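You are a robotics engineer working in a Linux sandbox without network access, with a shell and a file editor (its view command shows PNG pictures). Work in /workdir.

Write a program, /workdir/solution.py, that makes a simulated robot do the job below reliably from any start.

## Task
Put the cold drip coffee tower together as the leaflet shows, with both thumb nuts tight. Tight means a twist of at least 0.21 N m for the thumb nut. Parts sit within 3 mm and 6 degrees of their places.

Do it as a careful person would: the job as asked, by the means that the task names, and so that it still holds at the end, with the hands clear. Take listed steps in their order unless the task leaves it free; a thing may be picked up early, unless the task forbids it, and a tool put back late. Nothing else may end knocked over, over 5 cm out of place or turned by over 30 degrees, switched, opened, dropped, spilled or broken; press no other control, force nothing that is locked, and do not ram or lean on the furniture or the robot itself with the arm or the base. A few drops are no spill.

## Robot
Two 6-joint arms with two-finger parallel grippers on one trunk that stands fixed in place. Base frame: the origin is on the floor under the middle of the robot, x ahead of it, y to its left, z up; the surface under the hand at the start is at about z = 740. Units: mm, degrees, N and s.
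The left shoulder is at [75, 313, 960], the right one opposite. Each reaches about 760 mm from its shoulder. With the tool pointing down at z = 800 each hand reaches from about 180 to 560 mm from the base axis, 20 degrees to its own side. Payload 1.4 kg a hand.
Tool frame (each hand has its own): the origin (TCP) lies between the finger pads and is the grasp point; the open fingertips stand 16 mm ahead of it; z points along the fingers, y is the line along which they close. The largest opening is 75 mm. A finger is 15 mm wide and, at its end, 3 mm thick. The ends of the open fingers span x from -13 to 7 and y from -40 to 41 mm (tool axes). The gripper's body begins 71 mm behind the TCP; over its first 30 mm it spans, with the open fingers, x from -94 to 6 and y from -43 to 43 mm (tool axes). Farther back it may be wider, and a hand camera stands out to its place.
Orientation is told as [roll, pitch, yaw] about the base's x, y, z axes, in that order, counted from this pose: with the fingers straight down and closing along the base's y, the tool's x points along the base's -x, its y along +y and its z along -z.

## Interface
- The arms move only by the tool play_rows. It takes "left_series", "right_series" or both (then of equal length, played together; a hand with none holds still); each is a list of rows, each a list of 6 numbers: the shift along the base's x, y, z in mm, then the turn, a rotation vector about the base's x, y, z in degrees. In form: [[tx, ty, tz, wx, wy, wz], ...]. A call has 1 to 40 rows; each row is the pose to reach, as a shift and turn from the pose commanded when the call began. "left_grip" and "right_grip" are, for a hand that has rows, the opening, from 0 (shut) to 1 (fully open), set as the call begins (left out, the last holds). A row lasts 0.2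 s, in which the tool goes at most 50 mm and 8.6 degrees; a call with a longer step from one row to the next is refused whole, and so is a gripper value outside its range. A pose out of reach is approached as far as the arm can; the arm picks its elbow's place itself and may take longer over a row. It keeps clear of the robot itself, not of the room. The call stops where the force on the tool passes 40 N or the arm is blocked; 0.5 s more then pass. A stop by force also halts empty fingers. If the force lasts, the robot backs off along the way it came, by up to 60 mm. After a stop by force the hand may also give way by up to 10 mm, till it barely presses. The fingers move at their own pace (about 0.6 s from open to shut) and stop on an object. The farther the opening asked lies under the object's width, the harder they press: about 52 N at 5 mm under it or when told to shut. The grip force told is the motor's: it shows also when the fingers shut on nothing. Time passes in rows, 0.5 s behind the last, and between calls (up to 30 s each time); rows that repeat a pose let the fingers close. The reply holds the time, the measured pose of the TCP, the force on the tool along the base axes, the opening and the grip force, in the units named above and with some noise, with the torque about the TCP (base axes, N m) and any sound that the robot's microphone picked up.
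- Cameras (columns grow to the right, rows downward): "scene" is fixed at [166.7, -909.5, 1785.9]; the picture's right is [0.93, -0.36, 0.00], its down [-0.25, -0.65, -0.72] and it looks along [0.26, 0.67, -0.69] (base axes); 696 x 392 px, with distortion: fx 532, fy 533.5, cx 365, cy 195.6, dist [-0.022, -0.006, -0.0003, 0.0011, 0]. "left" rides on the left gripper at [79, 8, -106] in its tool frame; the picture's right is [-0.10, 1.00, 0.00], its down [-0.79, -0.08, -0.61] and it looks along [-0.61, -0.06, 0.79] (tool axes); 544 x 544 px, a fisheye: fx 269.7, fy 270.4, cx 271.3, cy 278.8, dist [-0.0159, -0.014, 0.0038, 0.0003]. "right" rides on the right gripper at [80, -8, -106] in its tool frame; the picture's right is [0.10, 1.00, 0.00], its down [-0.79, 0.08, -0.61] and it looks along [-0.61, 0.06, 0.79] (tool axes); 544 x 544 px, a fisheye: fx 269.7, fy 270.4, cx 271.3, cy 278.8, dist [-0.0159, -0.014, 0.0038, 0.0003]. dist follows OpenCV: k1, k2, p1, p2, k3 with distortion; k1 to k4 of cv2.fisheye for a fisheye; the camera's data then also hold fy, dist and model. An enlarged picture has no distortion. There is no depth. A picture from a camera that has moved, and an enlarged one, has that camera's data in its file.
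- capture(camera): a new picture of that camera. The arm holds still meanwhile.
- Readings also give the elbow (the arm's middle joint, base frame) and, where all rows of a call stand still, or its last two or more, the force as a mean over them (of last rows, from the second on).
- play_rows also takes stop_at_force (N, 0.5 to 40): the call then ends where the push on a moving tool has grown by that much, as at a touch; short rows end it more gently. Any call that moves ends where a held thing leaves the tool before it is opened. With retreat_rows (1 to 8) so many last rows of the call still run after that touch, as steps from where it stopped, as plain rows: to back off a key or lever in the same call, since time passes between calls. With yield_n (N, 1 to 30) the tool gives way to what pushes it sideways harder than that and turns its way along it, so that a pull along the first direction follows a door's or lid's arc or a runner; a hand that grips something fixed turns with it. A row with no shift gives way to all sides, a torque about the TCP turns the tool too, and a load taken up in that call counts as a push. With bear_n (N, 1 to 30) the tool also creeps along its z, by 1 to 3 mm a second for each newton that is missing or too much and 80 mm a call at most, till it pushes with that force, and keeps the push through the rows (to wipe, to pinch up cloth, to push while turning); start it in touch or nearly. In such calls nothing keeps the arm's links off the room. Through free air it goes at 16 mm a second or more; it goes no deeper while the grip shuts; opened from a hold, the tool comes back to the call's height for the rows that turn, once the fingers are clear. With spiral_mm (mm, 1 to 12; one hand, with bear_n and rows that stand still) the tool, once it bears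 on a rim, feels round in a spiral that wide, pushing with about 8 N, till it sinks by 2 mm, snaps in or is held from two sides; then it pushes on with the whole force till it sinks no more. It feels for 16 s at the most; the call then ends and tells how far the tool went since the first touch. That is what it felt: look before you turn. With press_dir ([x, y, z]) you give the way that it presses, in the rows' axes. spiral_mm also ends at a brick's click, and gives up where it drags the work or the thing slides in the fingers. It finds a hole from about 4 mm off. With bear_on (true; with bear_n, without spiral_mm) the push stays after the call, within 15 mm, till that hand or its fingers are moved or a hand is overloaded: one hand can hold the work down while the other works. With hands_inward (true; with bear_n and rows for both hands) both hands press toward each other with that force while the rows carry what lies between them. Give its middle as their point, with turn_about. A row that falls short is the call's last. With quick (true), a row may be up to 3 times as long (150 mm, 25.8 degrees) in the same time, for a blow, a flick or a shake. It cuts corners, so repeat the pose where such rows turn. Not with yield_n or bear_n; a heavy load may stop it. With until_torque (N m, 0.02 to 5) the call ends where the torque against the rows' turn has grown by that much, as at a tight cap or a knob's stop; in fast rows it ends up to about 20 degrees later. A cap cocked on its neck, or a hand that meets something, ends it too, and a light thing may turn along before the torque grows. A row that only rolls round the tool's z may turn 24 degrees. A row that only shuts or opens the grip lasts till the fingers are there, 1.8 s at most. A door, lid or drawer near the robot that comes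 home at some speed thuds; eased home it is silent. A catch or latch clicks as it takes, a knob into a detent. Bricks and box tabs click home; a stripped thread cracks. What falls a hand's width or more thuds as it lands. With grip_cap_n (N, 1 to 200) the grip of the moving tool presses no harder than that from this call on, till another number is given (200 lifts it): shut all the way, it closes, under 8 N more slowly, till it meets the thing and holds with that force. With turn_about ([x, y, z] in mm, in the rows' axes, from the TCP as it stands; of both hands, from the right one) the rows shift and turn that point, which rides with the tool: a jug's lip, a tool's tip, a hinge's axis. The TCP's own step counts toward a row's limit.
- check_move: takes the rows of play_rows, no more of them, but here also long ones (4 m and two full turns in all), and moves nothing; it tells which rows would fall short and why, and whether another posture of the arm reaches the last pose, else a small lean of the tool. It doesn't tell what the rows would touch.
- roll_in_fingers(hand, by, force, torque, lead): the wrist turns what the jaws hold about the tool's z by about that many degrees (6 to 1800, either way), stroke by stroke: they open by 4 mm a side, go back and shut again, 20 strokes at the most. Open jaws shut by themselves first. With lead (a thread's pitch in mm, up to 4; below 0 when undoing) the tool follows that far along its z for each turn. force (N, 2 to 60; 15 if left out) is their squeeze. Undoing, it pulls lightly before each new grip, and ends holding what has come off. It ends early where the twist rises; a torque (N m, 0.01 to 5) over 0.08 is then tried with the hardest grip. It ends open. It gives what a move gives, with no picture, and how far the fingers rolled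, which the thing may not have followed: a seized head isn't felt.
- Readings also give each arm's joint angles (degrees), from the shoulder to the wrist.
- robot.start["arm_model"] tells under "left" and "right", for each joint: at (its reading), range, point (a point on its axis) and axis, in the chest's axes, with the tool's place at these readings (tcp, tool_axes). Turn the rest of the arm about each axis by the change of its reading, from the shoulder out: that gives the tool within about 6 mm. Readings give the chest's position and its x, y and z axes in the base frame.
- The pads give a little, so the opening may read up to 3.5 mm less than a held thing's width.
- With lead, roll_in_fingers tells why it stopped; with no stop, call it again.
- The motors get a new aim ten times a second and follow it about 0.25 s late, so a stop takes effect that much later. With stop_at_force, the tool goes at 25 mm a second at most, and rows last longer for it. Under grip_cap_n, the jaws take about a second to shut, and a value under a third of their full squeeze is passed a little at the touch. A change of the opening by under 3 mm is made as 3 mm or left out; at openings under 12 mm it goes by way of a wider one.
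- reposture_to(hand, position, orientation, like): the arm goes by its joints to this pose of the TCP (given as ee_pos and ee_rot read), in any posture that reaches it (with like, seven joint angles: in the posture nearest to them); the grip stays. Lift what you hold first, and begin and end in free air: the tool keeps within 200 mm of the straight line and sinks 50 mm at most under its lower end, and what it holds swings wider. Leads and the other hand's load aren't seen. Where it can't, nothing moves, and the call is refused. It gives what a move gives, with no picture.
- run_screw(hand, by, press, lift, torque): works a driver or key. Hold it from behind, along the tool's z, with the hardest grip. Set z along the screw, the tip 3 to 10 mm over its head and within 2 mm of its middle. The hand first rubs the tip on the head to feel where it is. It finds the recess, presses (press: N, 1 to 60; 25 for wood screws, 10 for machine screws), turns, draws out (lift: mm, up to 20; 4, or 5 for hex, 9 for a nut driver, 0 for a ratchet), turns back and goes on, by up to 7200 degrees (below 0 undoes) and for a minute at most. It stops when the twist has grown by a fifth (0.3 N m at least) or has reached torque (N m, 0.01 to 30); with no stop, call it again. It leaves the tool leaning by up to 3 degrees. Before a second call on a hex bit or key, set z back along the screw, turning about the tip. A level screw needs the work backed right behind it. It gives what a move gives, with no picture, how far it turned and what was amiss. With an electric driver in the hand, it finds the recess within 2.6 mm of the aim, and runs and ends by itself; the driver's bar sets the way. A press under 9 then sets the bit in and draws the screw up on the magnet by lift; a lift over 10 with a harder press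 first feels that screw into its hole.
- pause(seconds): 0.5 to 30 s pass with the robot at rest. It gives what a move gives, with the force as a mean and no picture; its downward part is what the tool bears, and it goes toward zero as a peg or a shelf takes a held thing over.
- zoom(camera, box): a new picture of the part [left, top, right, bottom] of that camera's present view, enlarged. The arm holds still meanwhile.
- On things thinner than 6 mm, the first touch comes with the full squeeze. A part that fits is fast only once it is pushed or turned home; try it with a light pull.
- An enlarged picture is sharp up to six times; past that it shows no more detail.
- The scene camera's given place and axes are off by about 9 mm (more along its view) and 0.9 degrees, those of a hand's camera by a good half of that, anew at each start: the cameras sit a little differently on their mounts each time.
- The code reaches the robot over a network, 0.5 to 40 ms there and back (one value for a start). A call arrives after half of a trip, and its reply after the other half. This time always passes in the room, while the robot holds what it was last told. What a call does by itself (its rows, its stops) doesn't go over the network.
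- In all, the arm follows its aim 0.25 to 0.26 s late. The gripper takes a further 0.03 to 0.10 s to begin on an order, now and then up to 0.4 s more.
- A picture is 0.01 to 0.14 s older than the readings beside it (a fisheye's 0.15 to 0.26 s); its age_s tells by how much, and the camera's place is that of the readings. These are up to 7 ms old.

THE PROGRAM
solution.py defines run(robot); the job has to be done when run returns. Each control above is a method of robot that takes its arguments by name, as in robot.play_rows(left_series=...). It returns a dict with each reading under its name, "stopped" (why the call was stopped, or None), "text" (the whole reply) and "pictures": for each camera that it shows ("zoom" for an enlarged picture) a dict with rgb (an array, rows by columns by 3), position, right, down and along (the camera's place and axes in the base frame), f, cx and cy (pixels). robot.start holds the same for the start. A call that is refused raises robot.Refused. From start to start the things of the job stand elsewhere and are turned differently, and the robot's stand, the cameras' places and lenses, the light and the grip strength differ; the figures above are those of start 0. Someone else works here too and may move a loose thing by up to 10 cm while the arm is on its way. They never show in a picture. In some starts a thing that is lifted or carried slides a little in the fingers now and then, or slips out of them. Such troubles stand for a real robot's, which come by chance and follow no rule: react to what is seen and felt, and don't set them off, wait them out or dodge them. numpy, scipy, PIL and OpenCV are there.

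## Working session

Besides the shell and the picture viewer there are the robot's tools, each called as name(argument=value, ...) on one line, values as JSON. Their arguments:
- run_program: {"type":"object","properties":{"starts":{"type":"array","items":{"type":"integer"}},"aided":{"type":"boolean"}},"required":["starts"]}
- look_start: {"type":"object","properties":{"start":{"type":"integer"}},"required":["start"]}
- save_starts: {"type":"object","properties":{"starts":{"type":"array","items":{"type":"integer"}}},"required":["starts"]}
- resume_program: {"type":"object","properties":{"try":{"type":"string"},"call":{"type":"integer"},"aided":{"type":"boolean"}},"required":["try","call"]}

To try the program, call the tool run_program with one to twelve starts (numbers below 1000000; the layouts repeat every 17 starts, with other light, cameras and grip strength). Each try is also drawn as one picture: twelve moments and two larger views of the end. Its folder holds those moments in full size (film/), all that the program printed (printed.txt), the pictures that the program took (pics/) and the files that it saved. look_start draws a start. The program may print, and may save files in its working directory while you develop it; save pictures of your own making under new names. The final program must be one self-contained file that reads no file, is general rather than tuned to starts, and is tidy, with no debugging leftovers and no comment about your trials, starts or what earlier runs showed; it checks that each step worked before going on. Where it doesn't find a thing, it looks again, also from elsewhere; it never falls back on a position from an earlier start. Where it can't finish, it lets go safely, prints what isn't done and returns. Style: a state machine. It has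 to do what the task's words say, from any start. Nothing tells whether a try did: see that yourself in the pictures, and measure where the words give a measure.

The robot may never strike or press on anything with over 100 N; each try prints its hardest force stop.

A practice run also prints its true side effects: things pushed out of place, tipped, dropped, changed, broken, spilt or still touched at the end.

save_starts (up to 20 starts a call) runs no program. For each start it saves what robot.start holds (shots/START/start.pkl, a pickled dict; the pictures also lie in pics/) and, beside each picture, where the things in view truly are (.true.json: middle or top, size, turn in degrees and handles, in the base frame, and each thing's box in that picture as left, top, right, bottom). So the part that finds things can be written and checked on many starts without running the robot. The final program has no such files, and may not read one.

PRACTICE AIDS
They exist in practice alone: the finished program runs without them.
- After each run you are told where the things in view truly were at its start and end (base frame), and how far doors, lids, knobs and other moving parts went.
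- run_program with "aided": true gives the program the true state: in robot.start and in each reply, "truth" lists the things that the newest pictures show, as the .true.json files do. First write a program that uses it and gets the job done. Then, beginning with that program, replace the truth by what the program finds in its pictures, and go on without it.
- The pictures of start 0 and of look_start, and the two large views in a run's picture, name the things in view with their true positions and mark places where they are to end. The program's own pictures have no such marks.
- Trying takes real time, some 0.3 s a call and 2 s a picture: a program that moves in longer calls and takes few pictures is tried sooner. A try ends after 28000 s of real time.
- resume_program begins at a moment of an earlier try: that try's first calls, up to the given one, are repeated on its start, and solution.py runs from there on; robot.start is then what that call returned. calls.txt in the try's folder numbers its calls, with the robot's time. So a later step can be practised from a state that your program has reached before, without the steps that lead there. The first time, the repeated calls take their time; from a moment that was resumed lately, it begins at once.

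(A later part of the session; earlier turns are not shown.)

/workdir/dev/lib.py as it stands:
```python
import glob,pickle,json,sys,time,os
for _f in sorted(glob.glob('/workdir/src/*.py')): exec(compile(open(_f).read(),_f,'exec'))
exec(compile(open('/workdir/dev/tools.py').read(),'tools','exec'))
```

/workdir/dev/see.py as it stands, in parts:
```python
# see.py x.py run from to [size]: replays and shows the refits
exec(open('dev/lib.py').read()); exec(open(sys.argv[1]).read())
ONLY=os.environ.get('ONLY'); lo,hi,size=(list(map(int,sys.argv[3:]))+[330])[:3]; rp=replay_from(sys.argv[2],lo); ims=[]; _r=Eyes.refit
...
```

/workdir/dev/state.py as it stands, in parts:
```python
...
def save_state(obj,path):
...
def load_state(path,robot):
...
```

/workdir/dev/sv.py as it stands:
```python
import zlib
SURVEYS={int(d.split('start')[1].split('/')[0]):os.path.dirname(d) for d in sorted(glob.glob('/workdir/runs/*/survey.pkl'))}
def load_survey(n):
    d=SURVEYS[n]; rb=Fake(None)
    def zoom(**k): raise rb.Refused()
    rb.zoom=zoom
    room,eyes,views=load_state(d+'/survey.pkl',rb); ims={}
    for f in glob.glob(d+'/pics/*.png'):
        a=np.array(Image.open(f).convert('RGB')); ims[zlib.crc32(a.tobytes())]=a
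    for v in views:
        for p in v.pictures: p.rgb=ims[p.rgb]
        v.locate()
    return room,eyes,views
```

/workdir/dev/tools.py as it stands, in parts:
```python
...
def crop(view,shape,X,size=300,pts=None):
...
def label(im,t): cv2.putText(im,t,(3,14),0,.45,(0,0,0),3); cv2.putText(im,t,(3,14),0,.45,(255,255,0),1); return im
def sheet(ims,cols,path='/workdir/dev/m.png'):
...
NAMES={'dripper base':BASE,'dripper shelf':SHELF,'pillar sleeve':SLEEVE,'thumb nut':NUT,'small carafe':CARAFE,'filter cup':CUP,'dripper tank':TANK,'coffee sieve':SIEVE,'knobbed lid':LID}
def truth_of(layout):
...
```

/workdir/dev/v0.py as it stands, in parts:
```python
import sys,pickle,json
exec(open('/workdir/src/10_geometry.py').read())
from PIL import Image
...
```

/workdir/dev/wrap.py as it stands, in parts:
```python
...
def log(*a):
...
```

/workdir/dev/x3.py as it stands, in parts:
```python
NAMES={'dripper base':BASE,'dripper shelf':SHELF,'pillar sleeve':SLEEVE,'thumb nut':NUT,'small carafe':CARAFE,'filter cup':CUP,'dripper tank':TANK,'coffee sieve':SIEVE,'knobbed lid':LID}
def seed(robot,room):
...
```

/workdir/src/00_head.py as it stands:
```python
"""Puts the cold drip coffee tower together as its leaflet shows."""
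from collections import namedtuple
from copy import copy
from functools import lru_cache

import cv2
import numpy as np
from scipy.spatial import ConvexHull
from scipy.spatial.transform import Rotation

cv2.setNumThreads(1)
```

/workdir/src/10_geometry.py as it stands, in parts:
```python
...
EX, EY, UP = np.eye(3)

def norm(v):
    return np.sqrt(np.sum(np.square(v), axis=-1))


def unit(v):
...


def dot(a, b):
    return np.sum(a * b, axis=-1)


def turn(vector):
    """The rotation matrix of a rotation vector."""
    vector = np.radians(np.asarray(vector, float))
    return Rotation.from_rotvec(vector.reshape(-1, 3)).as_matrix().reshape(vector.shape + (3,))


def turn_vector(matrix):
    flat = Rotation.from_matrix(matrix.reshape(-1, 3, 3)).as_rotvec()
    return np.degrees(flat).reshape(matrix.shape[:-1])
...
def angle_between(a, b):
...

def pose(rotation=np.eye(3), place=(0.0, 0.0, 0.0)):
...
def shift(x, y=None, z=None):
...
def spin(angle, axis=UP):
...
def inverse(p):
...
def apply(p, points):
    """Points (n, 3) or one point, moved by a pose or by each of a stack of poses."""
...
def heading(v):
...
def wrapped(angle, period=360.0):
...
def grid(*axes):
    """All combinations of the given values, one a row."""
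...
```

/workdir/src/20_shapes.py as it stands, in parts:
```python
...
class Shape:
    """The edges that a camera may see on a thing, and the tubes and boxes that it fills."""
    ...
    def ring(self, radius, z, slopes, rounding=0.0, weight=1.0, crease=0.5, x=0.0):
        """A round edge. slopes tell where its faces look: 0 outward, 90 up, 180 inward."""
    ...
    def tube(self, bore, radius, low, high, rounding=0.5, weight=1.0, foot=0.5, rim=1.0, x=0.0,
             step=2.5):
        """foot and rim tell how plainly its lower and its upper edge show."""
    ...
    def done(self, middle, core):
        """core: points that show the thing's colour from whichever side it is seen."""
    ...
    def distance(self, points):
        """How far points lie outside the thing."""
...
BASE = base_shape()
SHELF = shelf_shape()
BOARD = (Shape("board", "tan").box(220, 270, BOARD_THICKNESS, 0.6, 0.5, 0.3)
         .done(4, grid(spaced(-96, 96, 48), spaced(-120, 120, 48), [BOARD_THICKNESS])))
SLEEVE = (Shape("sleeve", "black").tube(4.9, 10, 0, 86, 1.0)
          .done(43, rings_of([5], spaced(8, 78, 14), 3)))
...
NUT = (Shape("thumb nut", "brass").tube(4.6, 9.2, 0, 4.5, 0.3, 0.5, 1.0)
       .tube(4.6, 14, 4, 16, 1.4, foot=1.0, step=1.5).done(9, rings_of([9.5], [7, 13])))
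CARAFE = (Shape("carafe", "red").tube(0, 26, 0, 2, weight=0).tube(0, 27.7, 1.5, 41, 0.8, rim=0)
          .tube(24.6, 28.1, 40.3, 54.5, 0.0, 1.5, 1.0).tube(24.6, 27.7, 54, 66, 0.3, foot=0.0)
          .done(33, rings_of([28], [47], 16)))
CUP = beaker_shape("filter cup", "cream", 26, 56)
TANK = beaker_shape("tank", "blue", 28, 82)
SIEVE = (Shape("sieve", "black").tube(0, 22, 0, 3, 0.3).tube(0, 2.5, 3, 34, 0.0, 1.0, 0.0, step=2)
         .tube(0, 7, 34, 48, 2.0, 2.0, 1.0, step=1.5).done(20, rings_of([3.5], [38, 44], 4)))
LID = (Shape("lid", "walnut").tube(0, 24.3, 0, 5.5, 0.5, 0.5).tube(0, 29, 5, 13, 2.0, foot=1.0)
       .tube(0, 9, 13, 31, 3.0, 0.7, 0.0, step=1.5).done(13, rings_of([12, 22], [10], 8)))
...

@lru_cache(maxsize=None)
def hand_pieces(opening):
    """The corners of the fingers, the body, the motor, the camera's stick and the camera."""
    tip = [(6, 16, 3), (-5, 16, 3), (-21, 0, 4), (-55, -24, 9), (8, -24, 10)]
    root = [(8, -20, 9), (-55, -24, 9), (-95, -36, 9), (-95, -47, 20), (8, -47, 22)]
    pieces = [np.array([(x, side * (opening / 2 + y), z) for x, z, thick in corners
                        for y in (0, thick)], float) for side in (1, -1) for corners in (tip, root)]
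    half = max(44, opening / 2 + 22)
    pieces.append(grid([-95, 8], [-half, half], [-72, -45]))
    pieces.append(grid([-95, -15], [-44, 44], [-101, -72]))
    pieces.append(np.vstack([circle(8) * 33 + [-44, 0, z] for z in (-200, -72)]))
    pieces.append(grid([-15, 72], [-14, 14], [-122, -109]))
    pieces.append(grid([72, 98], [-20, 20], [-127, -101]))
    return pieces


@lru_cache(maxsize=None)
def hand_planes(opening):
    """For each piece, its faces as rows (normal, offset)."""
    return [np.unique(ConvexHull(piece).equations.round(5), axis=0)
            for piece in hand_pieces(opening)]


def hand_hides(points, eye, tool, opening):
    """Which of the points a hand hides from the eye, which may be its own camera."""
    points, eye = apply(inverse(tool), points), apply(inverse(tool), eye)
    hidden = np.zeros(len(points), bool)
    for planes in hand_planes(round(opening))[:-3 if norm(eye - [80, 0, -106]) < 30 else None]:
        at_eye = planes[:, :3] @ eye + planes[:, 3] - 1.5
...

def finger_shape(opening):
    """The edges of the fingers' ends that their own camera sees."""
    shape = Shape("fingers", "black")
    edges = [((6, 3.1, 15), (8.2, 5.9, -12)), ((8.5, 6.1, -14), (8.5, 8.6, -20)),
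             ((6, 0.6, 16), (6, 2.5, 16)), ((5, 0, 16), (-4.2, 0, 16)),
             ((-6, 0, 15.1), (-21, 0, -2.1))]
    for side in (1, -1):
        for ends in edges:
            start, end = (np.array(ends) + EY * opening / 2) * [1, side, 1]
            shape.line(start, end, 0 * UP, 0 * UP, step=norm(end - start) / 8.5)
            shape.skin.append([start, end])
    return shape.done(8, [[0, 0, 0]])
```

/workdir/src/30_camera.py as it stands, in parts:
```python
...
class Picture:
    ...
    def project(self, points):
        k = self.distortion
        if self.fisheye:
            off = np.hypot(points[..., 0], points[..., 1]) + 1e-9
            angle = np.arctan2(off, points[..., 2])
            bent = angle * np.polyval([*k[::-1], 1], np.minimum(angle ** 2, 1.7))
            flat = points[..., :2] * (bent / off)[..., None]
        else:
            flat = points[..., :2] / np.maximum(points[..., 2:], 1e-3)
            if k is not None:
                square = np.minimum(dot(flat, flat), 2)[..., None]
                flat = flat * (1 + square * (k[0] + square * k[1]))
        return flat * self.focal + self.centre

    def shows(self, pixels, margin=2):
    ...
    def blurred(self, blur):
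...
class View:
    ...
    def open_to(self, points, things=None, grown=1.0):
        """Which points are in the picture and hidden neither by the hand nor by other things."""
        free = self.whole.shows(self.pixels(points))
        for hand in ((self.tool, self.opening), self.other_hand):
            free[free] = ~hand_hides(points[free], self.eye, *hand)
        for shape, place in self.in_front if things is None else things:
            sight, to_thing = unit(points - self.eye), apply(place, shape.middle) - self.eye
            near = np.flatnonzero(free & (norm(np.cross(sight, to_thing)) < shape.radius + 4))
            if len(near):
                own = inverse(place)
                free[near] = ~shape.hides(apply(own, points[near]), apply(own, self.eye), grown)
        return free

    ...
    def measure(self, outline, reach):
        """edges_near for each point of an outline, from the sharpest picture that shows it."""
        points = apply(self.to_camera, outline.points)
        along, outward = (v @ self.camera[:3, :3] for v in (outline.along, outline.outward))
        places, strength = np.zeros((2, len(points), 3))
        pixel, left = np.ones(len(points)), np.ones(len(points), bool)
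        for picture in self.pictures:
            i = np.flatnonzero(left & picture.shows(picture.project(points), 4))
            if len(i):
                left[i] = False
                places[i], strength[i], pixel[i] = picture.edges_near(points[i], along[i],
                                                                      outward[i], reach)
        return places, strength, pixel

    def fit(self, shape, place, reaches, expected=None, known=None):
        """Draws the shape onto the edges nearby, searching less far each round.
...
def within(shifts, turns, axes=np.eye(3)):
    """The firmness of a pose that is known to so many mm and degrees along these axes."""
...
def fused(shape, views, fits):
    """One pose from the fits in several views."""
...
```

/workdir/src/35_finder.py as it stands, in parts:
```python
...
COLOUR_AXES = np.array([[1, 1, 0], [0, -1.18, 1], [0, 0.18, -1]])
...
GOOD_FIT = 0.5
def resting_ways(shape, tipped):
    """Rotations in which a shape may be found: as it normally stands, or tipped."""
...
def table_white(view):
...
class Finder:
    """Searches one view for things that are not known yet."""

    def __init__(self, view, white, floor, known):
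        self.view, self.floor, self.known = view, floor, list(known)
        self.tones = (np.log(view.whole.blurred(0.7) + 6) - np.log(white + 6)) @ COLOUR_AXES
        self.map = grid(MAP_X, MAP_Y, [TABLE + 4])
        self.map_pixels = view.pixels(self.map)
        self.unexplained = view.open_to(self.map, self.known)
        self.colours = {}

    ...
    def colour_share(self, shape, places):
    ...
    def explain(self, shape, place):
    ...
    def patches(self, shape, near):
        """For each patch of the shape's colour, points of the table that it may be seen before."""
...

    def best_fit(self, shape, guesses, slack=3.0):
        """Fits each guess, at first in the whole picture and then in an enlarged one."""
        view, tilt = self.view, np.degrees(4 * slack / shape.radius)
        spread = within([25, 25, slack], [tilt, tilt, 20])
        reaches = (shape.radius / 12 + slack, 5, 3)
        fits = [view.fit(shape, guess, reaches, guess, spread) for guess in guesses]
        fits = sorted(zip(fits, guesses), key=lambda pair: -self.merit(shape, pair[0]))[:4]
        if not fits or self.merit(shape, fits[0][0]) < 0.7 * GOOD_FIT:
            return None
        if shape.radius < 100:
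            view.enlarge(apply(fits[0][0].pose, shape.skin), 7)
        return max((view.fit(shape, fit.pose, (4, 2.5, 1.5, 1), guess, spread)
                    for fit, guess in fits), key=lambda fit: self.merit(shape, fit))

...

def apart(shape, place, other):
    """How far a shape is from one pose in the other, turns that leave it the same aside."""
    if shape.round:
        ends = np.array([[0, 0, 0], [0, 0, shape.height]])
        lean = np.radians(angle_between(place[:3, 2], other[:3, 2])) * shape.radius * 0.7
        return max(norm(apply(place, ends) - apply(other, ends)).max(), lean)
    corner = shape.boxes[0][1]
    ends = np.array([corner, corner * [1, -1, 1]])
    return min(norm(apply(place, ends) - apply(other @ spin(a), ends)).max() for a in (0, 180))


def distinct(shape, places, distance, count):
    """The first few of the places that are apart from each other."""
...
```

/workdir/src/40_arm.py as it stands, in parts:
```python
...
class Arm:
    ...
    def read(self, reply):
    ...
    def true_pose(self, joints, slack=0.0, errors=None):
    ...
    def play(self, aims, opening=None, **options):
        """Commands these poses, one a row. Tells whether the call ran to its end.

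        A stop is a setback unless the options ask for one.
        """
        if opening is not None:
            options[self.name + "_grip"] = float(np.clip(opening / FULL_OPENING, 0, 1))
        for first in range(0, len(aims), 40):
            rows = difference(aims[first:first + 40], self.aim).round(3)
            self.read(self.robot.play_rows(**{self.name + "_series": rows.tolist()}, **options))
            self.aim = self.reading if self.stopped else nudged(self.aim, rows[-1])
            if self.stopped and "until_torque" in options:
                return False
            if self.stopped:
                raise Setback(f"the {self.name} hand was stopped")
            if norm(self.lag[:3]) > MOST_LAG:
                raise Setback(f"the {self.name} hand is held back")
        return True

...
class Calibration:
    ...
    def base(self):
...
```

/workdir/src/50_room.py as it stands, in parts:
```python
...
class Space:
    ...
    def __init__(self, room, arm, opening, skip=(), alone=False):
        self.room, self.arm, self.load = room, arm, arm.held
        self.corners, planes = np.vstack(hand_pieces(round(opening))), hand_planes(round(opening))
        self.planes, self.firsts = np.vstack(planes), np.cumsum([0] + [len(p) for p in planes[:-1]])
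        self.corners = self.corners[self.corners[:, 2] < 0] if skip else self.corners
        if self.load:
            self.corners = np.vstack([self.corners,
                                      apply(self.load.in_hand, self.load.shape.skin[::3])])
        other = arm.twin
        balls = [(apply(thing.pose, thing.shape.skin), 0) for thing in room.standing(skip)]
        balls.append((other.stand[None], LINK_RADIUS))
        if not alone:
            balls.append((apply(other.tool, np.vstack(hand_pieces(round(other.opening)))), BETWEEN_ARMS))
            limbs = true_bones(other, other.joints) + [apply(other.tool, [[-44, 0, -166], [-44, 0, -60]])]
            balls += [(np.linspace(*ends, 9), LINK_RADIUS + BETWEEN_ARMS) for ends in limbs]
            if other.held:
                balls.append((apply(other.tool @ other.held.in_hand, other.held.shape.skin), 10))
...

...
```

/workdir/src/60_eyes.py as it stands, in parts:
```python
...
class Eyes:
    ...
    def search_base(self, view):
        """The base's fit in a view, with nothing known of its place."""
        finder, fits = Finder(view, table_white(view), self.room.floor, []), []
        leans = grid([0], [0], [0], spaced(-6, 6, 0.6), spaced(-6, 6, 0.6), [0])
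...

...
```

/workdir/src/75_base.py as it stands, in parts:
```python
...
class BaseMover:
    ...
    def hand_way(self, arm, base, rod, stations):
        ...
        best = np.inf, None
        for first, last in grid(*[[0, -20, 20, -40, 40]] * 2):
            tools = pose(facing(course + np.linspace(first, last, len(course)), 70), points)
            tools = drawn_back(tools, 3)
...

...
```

View /workdir/dev/m.png

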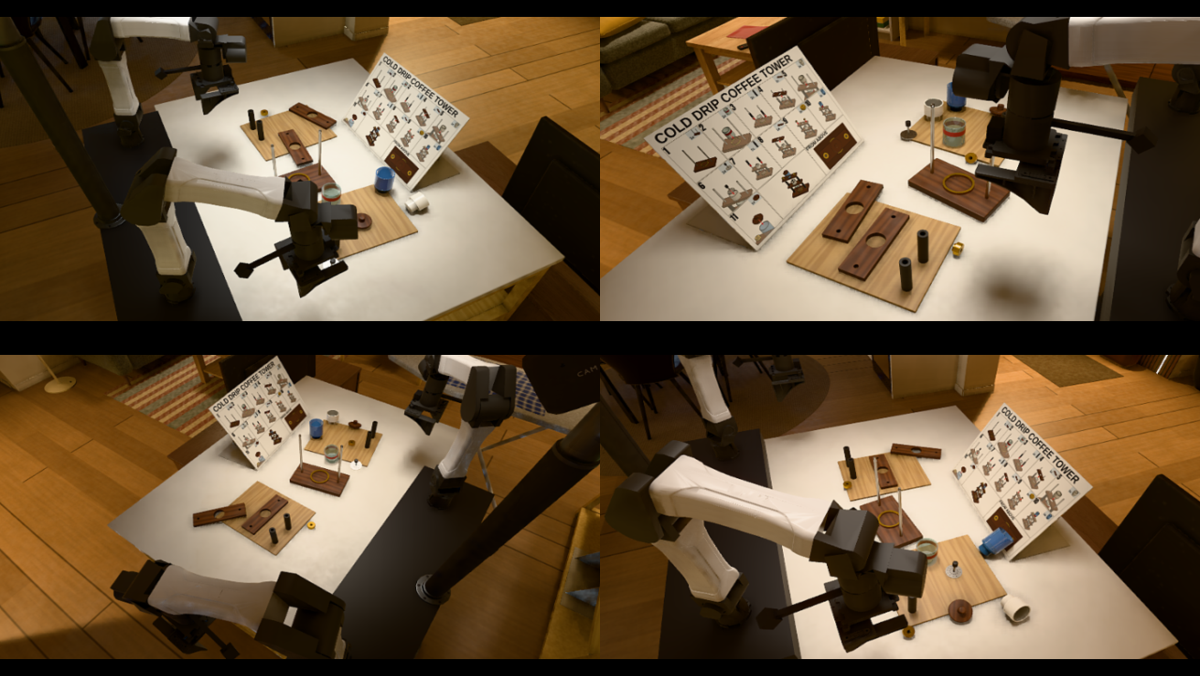

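```bash
cd /workdir
python3 - <<'E'
p='src/35_finder.py'; s=open(p).read()
a=s.index("    def best_fit("); b=s.index("def apart(")
s=s[:a]+'''    def candidates(self, shape, near):
        """Fits that may be the shape. near is None, or a point and a distance to keep to."""
        view, found, tilt = self.view, [], np.degrees(12 / shape.radius)
        spread = within([25, 25, 3], [tilt, tilt, 20])
        for seeds in self.patches(shape, near):
            guesses = [guess for tipped in (False, True)[:1 + (shape is not BOARD)]
                       for guess in self.guesses(shape, seeds, resting_ways(shape, tipped))]
            fits = [view.fit(shape, guess, (shape.radius / 12 + 3, 5, 3, 2), guess, spread)
                    for guess in guesses]
            found += sorted(((self.merit(shape, fit), fit) for fit in fits), key=first)[-3:]
        return [(merit, fit.pose) for merit, fit in found if merit > 0.6 * GOOD_FIT]


class Search:
    """Looks for things in several views at once. A find has to hold in all that show it."""

    def __init__(self, views, floor, known):
        self.finders = [Finder(view, floor, known) for view in views]

    def judged(self, shape, place):
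        """The merit of a place in all views, and the place that suits them best."""
        finders = self.finders
        for reaches, doubt in (((7, 4, 3), 6), ((3, 2, 1.3), 2.5)):
            fits = [finder.view.fit(shape, place, reaches, place, within(doubt, 150 * doubt / shape.radius ** 1.3))
                    for finder in finders]
            seen = [(finder, fit) for finder, fit in zip(finders, fits) if fit.in_sight > 0.3]
            if not seen:
                return 0.0, place
            finders, fits = zip(*seen)
            place = fused(shape, [finder.view for finder in finders], fits).pose
        merits = [finder.merit(shape, fit) for finder, fit in seen]
        weights = [(fit.in_sight * 400 / norm(finder.view.eye - place[:3, 3])) ** 2 for finder, fit in seen]
        return np.average(merits + [0.2], weights=weights + [0.15]), place

    def find(self, shape, count=1, near=None):
        """Up to count finds of the shape, as merits and poses, the best first."""
        for finder in self.finders:
            finder.view.in_front = finder.known
        ranked = sorted((pair for finder in self.finders for pair in finder.candidates(shape, near)),
                        key=first, reverse=True)
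        places = distinct(shape, [place for _, place in ranked], 5, 8 + 6 * count)
        found = []
        for merit, place in sorted((self.judged(shape, place) for place in places), key=first, reverse=True):
            if merit > 0.8 * GOOD_FIT and len(found) < count and not any(
                    overlap(shape, place, *other) for other in self.finders[0].known):
                found.append((merit, place))
                for finder in self.finders:
                    finder.explain(shape, place)
        return found


def overlap(shape, place, other, other_place):
    """Whether two things would fill the same room."""
    inside = other.distance(apply(inverse(other_place) @ place, shape.skin))
    return (inside < 1).mean() > 0.3 or norm(apply(place, shape.middle) - apply(other_place, other.middle)) < 18


'''+s[b:]
s=s.replace('''    def __init__(self, view, white, floor, known):
        self.view, self.floor, self.known = view, floor, list(known)
        self.tones = (np.log(view.whole.blurred(0.7) + 6) - np.log(white + 6)) @ COLOUR_AXES''','''    def __init__(self, view, floor, known):
        self.view, self.floor, self.known = view, floor, list(known)
        self.tones = np.log((view.whole.blurred(0.7) + 6) / (table_white(view) + 6)) @ COLOUR_AXES''')
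open(p,'w').write(s)
p='src/00_head.py'; s=open(p).read()
s=s.replace("from functools import lru_cache\n","from functools import lru_cache\nfrom operator import itemgetter\n").replace("cv2.setNumThreads(1)","cv2.setNumThreads(1)\nfirst = itemgetter(0)")
open(p,'w').write(s)
p='src/60_eyes.py'; s=open(p).read()
s=s.replace("Finder(view, table_white(view), self.room.floor, [])","Finder(view, self.room.floor, [])")
open(p,'w').write(s)
p='src/40_arm.py'; s=open(p).read()
s=s.replace("for first in range(0, len(aims), 40):","for done in range(0, len(aims), 40):").replace("aims[first:first + 40]","aims[done:done + 40]")
open(p,'w').write(s)
p='src/75_base.py'; s=open(p).read()
s=s.replace("for first, last in grid(","for at_start, at_end in grid(").replace("np.linspace(first, last,","np.linspace(at_start, at_end,")
open(p,'w').write(s)
E
cat > dev/ts.py <<'E'
# ts.py starts...: survey finder against the truth; pictures of the failures in dev/m<first>.png
exec(open('dev/lib.py').read()); exec(open('dev/sv.py').read())
ORDER=[(CARAFE,1),(TANK,1),(SHELF,2),(SLEEVE,4),(LID,1),(NUT,2),(SIEVE,1),(CUP,1)]; ONLY=os.environ.get('ONLY'); ims=[]
for n in map(int,sys.argv[1:]):
    t0=time.time(); room,eyes,views=load_survey(n); views=[v for i,v in enumerate(views) if i%4]
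    T=truth_of(n); tb=[t for t in T if t['name']=='dripper base'][0]; cb=np.r_[tb['centre'][:2],740]
    G=shift(eyes.base.pose[:3,3])@spin(wrapped(heading(eyes.base.pose[:3,0])-tb['yaw'],180))@shift(-cb)
    known=[(BASE,eyes.base.pose)]; cache=f'/tmp/known{n}.pkl'
    if ONLY: room.boards,old=load_state(cache,None); known+=[k for k in old if k[0].name.split()[-1] not in ONLY]
    else: room.boards=[p for m,p in Search(views,room.floor,known).find(BOARD,2)]
    se=Search(views,room.floor,known); out=f'{n} b{len(room.boards)}'; allf=[]
    for S,c in ORDER:
        if ONLY and S.name.split()[-1] not in ONLY: continue
        r=se.find(S,c); ts=[t for t in T if NAMES.get(t['name']) is S]; out+=f' |{S.name.split()[-1][:4]}'+' MISS'*(c-len(r))
        for m,p in r:
            mid=apply(p,UP*S.height/2); t=min(ts,key=lambda t:norm(apply(G,t['centre'])-mid)); e=norm(apply(G,t['centre'])-mid); ti=angle_between(p[:3,2],UP); dt=abs((min(ti,180-ti) if S in(SLEEVE,SHELF) else ti)-t.get('tilt',0))
            bad=e>9 or dt>7; out+=f' {m*100:.0f}'+(f'(!{e:.0f}mm,{ti:.0f}/{t.get("tilt",0)})' if bad else '')
            if not bad: allf.append((S,p))
            if bad:
                for v in sorted(views,key=lambda v:norm(v.eye-mid))[:2]: v.in_front=[]; ims.append(label(crop(v,S,p,160),f'{n} {S.name} {m:.2f}'))
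    if not ONLY: save_state((room.boards,allf),cache)
    print(out,f'{time.time()-t0:.0f}s',flush=True)
if ims: sheet(ims[:32],8,f'/workdir/dev/m{sys.argv[1]}.png')
E
cat > dev/ts.sh <<'E'
#!/bin/bash
cd /workdir; export OMP_NUM_THREADS=1 OPENBLAS_NUM_THREADS=1; rm -f dev/m19.png dev/m27.png
python3 dev/ts.py 19 20 21 22 25 > /tmp/a 2>&1 & python3 dev/ts.py 27 29 30 31 33 > /tmp/b 2>&1; wait; cat /tmp/a /tmp/b
python3 -c "
from PIL import Image; import numpy as np,os
a=[np.array(Image.open(f)) for f in ('dev/m19.png','dev/m27.png') if os.path.exists(f)]
if a: Image.fromarray(np.vstack(a)).save('dev/m.png')"
E
chmod +x dev/ts.sh; dev/ts.sh
```

```text
Still running in the background as job /tmp/bash_jobs.1000/821b8f7689a9 (pid 7337).
```

```bash
sleep 120; cat /tmp/a /tmp/b
```

```text
19 b2 |cara 47 |tank 61 |shel 82 82 |slee 84 82 72 70 |lid 63 |nut 70 56 |siev 57 |cup MISS 153s
20 b2 |cara 59 |tank 68 |shel 86 49(!15mm,1/0) |slee 83 83 79 69 |lid 70 |nut 72 67 |siev 75 |cup 64 169s
21 b2 |cara MISS |tank 54 |shel 80 74 |slee 82 81 75 72 |lid 60 |nut 71 67 |siev 61 |cup 51 162s
22 b2 |cara 41 |tank 45(!21mm,134/46) |shel 70 62 |slee 82 80 71 56 |lid 57 |nut 66 50 |siev 69 |cup MISS 163s
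25 b2 |cara MISS |tank 63 |shel 61 60 |slee 78 73 66(!12mm,1/0) 52 |lid 53 |nut 58 53 |siev 71 |cup 49 164s
27 b2 |cara MISS |tank 65 |shel 70 64 |slee 72 68 67 64 |lid 56 |nut 67 67 |siev 64 |cup 62 152s
29 b2 |cara 55 |tank 67 |shel 82 82 |slee 79 74 72 68 |lid 59 |nut 64 54 |siev 62 |cup 48 159s
30 b2 |cara 41 |tank 58 |shel 75 64 |slee 81 79 78(!10mm,179/0) 53 |lid 63 |nut 67 46 |siev 70 |cup 50 157s
31 b2 |cara 55 |tank 61 |shel 67 63 |slee 75 73 69 62 |lid 58 |nut 68 53 |siev 56 |cup 60 168s
33 b2 |cara 44 |tank 53 |shel 83 82 |slee 84 79 72 64 |lid 57 |nut 64 63 |siev 54(!10mm,18/17) |cup MISS 162s
```

```bash
cd /workdir; export OMP_NUM_THREADS=1; ONLY=carafe,tank,cup python3 -m cProfile -s cumtime dev/ts.py 22 2>&1 | grep -v "^$" | sed -n '1p;6,30p' | awk '{print $1,$2,$4,$6}' | sed 's/\/workdir\/src\///' | cut -c1-70 | head -22 &
cat > /tmp/p.py <<'E'
exec(open('dev/lib.py').read()); exec(open('dev/sv.py').read()); ims=[]
for n in (21,25,27,30):
    room,eyes,views=load_survey(n); views=views[5:]; T=truth_of(n); tb=[t for t in T if t['name']=='dripper base'][0]; cb=np.r_[tb['centre'][:2],740]
    G=shift(eyes.base.pose[:3,3])@spin(wrapped(heading(eyes.base.pose[:3,0])-tb['yaw'],180))@shift(-cb)
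    S,X=true_pose([t for t in T if t['name']=='small carafe'][0]); X=G@X
    for v in views[::2]:
        fd=Finder(v,room.floor,[]); f=v.fit(S,X,(10,7,4,3,2,1.3),X,within(6,8))
        ims.append(label(crop(v,S,f.pose,300),f'{n} q{f.quality:.2f} c{fd.colour_share(S,f.pose[None])[0]:.2f} v{f.in_sight:.2f} {len(fd.patches(S,None))}'))
sheet(ims,4,'dev/m2.png')
E
python3 /tmp/p.py; wait
```

```text
22 b2 41 45(!21mm,134/46)
1 0.001 47.464 ts.py:1(<module>)
3 0.000 44.838 35_finder.py:154(find)
366995/1139 0.118 43.050 {built-in
74 0.000 38.627 35_finder.py:158(<genexpr>)
18 0.010 38.626 35_finder.py:120(candidates)
106 0.417 30.051 35_finder.py:94(guesses)
5209 0.425 24.728 30_camera.py:146(match)
8420 0.175 20.078 30_camera.py:138(outline)
8444 0.860 17.898 30_camera.py:125(open_to)
899 0.629 12.464 30_camera.py:174(fit)
1043852 11.481 11.481 {method
16888 4.096 8.419 20_shapes.py:231(hand_hides)
602482 0.424 6.902 fromnumeric.py:2338(sum)
75038 5.875 6.548 30_camera.py:28(project)
602556 0.483 6.480 fromnumeric.py:69(_wrapreduction)
348853 0.945 5.352 10_geometry.py:8(norm)
8420 0.764 4.930 20_shapes.py:132(outline)
34 0.000 4.423 35_finder.py:162(<genexpr>)
31 0.003 4.423 35_finder.py:139(judged)
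122262 1.273 4.101 numeric.py:1556(cross)
17992 0.831 3.810 20_shapes.py:103(hides)
```

View /workdir/dev/m2.png

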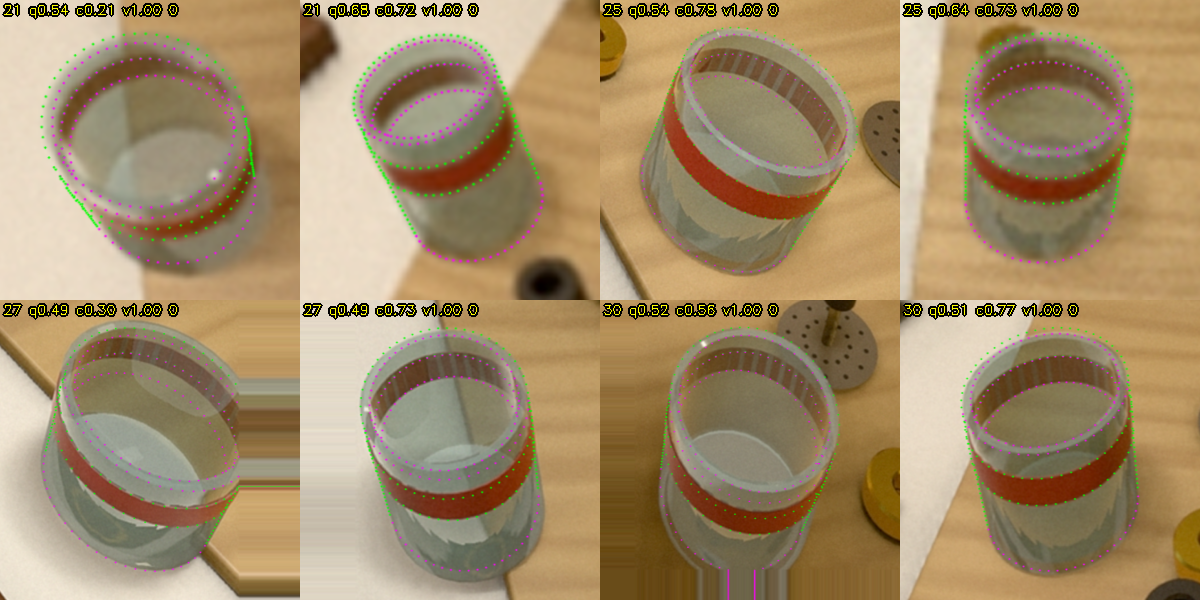

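```bash
cd /workdir; python3 - <<'E'
import re,glob
p='src/10_geometry.py'; s=open(p).read()
s=s.replace('''def norm(v):
    return np.sqrt(np.sum(np.square(v), axis=-1))
''','''def dot(a, b):
    return np.einsum("...i,...i->...", a, b)


def cross(a, b):
    a, b = np.asarray(a), np.asarray(b)
    return a[..., [1, 2, 0]] * b[..., [2, 0, 1]] - a[..., [2, 0, 1]] * b[..., [1, 2, 0]]


def norm(v):
    return np.sqrt(dot(v, v))
''').replace('''def dot(a, b):
    return np.sum(a * b, axis=-1)


''','')
open(p,'w').write(s)
for p in glob.glob('src/*.py'):
    s=open(p).read(); open(p,'w').write(s.replace('np.cross(','cross('))
p='src/20_shapes.py'; s=open(p).read()
a=s.index('@lru_cache(maxsize=None)\ndef hand_planes'); b=s.index('def finger_shape')
s=s[:a]+'''@lru_cache(maxsize=None)
def hand_planes(opening):
    """The faces of all pieces as rows (normal, offset), and the first row of each piece."""
    planes = [np.unique(ConvexHull(piece).equations.round(5), axis=0)
              for piece in hand_pieces(opening)]
    return np.vstack(planes), np.cumsum([0] + [len(rows) for rows in planes[:-1]])


def hand_hides(points, eye, tool, opening):
    """Which of the points a hand hides from the eye, which may be its own camera."""
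    back = inverse(tool)
    points, eye = apply(back, points), apply(back, eye)
    to_hand, own = np.array([-10, 0, -80]) - eye, norm(eye - [80, 0, -106]) < 30
    ray = unit(points - eye)
    near = ray @ [-122, 0, -74] > -12 if own else norm(cross(ray, to_hand)) < 145
    hidden = np.zeros(len(points), bool)
    if near.any():
        planes, firsts = hand_planes(round(opening))
        at_eye = (planes[:, :3] @ eye + planes[:, 3] - 1.5)[:, None]
        at_point = planes[:, :3] @ points[near].T + planes[:, 3:] - 1.5
        crossing = at_eye / (at_eye - at_point + 1e-9)
        enter = np.maximum.reduceat(np.where(at_point < at_eye, crossing, 0), firsts)
        leave = np.minimum.reduceat(np.where(at_point >= at_eye, crossing, 1), firsts)
        hidden[near] = (np.maximum(enter, 0) < np.minimum(leave, 1))[:-3 if own else None].any(0)
    return hidden


'''+s[b:]
open(p,'w').write(s)
p='src/50_room.py'; s=open(p).read()
s=s.replace('''        self.corners, planes = np.vstack(hand_pieces(round(opening))), hand_planes(round(opening))
        self.planes, self.firsts = np.vstack(planes), np.cumsum([0] + [len(p) for p in planes[:-1]])
''','''        self.corners = np.vstack(hand_pieces(round(opening)))
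        self.planes, self.firsts = hand_planes(round(opening))
''')
open(p,'w').write(s)
p='src/30_camera.py'; s=open(p).read()
s=s.replace('''            bent = angle * np.polyval([*k[::-1], 1], np.minimum(angle ** 2, 1.7))
''','''            square = np.minimum(angle * angle, 1.7)
            bent = angle * (1 + square * (k[0] + square * (k[1] + square * (k[2] + square * k[3]))))
''')
s=s.replace('''            flat = points[..., :2] / np.maximum(points[..., 2:], 1e-3)
            if k is not None:
                square = np.minimum(dot(flat, flat), 2)[..., None]
                flat = flat * (1 + square * (k[0] + square * k[1]))
''','''            flat = points[..., :2] / np.maximum(points[..., 2:], 1e-3)
''')
s=s.replace('''            sight, to_thing = unit(points - self.eye), apply(place, shape.middle) - self.eye
            near''','''            to_thing = apply(place, shape.middle) - self.eye
            near''').replace('''        for shape, place in self.in_front if things is None else things:
''','''        sight = unit(points - self.eye)
        for shape, place in self.in_front if things is None else things:
''')
s=s.replace('''        for picture in self.pictures:
            i = np''','''        for picture in self.pictures:
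            if not left.any():
                break
            i = np''')
open(p,'w').write(s)
E
python3 - <<'E'
exec(open('/workdir/dev/lib.py').read())
e=np.array([80,0,-106.]); c=np.vstack(hand_pieces(75)[:-2]); print((unit(c-e)@[-122,0,-74]).min())
E
cat > dev/tune2.py <<'E'
# tune2.py NAME: coordinate descent on a shape's sizes, over the survey views
exec(open('dev/lib.py').read()); exec(open('dev/sv.py').read())
B={'CARAFE':(lambda lo,hi,rb,ro,ri,h,f:Shape("carafe","red").tube(0,ro-1.7,0,2,weight=0).tube(0,ro,f,lo+.7,.8,rim=0).tube(ri,rb,lo,hi,0,1.5,1.).tube(ri,ro,hi-.5,h,.3,foot=0.).done(33,[[0,0,0]]),[39.5,51.5,28.1,27.7,24.6,66,1.5]),
'TANK':(lambda rs,sp,ro,ln,ri,h,rd:Shape('t','blue').tube(0,rs,1.5,sp,0.,foot=0).tube(0,rs-1.45,0,2,weight=0).ring(rs,1.5,(-45,0),crease=.3).ring(rs-1.45,0,(-90,-45),crease=.3).tube(0,ro,sp,ln-.4,.1,foot=1,rim=0).ring(ro,ln,(-1,1),0,0,.5).tube(ri,ro,ln-.4,h,rd,foot=0).done(45,[[0,0,0]]),[18.45,22,28,26.4,25,82,.6]),
'LID':(lambda ro,lo,hi,rd,rk,h,kd:Shape("lid","walnut").tube(0,24.3,0,lo+.5,.5,.5).tube(0,ro,lo,hi,rd,foot=1.).tube(0,rk,hi,h,kd,.7,0.,step=1.5).done(13,[[0,0,0]]),[29,5,13,2,9,31,3]),
'NUT':(lambda ri,rh,lo,ro,h,rd:Shape("n","brass").tube(ri,rh,0,lo+.5,.3,.5,1.).tube(ri,ro,lo,h,rd,foot=1.,step=1.5).done(9,[[0,0,0]]),[4.6,9.2,4,14,16,1.4]),
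'SIEVE':(lambda ro,t,rs,rk,lo,h,rd:Shape("s","black").tube(0,ro,0,t,.3).tube(0,rs,t,lo,0.,1.,0.,step=2).tube(0,rk,lo,h,rd,2.,1.,step=1.5).done(20,[[0,0,0]]),[22,3,2.5,7,34,48,2])}
data={k:[] for k in sys.argv[1:]}
for n in (20,22,25,27,30,31):
    room,eyes,views=load_survey(n); T=truth_of(n); tb=[t for t in T if t['name']=='dripper base'][0]; cb=np.r_[tb['centre'][:2],740]
    G=shift(eyes.base.pose[:3,3])@spin(wrapped(heading(eyes.base.pose[:3,0])-tb['yaw'],180))@shift(-cb); old=load_state(f'/tmp/known{n}.pkl',None)[1]
    for k in data:
        S=globals()[k]; Xs=[p for s,p in old if s is S] or [G@true_pose(t)[1] for t in T if NAMES.get(t['name']) is S and t.get('tilt',0)<3]
        for X in Xs:
            for v in views[1:4]+views[5:]:
                if norm(v.eye-X[:3,3])>520: continue
                v=copy(v); v.in_front=[o for o in old if o[1] is not X]; f=v.fit(S,X,(8,5,3,2,1.3),X,within([6,6,2],2))
                u=apply(v.to_camera,apply(X,S.middle)); v.pictures=[p for p in v.pictures if p.shows(p.project(u),-90)]
                if f.in_sight>.8 and f.quality>.45 and len(v.pictures)>1: data[k].append((v,f.pose))
for k,D in data.items():
    mk,x=B[k]; x=np.array(x,float); D=D[:22]
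    def score(x): S=mk(*x); return np.mean([v.fit(S,X,(2.5,1.5,1),X,within([4,4,1.5],1.5)).quality for v,X in D])
    s0=best=score(x)
    for st in (1.2,.6,.3):
        for i in range(len(x)):
            for sg in (1,-1):
                while True:
                    y=x.copy(); y[i]+=sg*st; s=score(y) if y[i]>=0 else 0
                    if s>best+.0015: x,best=y,s
                    else: break
    print(k,len(D),round(s0,3),round(best,3),x,flush=True)
E
export OMP_NUM_THREADS=1; python3 dev/tune2.py CARAFE NUT SIEVE & python3 dev/tune2.py TANK LID; wait
```

```text
2.220446049250313e-15Traceback (most recent call last):
  File "/workdir/dev/tune2.py", line 11, in <module>
    G=shift(eyes.base.pose[:3,3])@spin(wrapped(heading(eyes.base.pose[:3,0])-tb['yaw'],180))@shift(-cb); old=load_state(f'/tmp/known{n}.pkl',None)[1]
                                                                                                             ~~~~~~~~~~^^^^^^^^^^^^^^^^^^^^^^^^^^^
  File "<string>", line 10, in load_state
  File "<string>", line 9, in persistent_load
KeyError: 'S'
Traceback (most recent call last):
  File "/workdir/dev/tune2.py", line 11, in <module>
    G=shift(eyes.base.pose[:3,3])@spin(wrapped(heading(eyes.base.pose[:3,0])-tb['yaw'],180))@shift(-cb); old=load_state(f'/tmp/known{n}.pkl',None)[1]
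                                                                                                             ~~~~~~~~~~^^^^^^^^^^^^^^^^^^^^^^^^^^^
  File "<string>", line 10, in load_state
  File "<string>", line 9, in persistent_load
KeyError: 'S'
```

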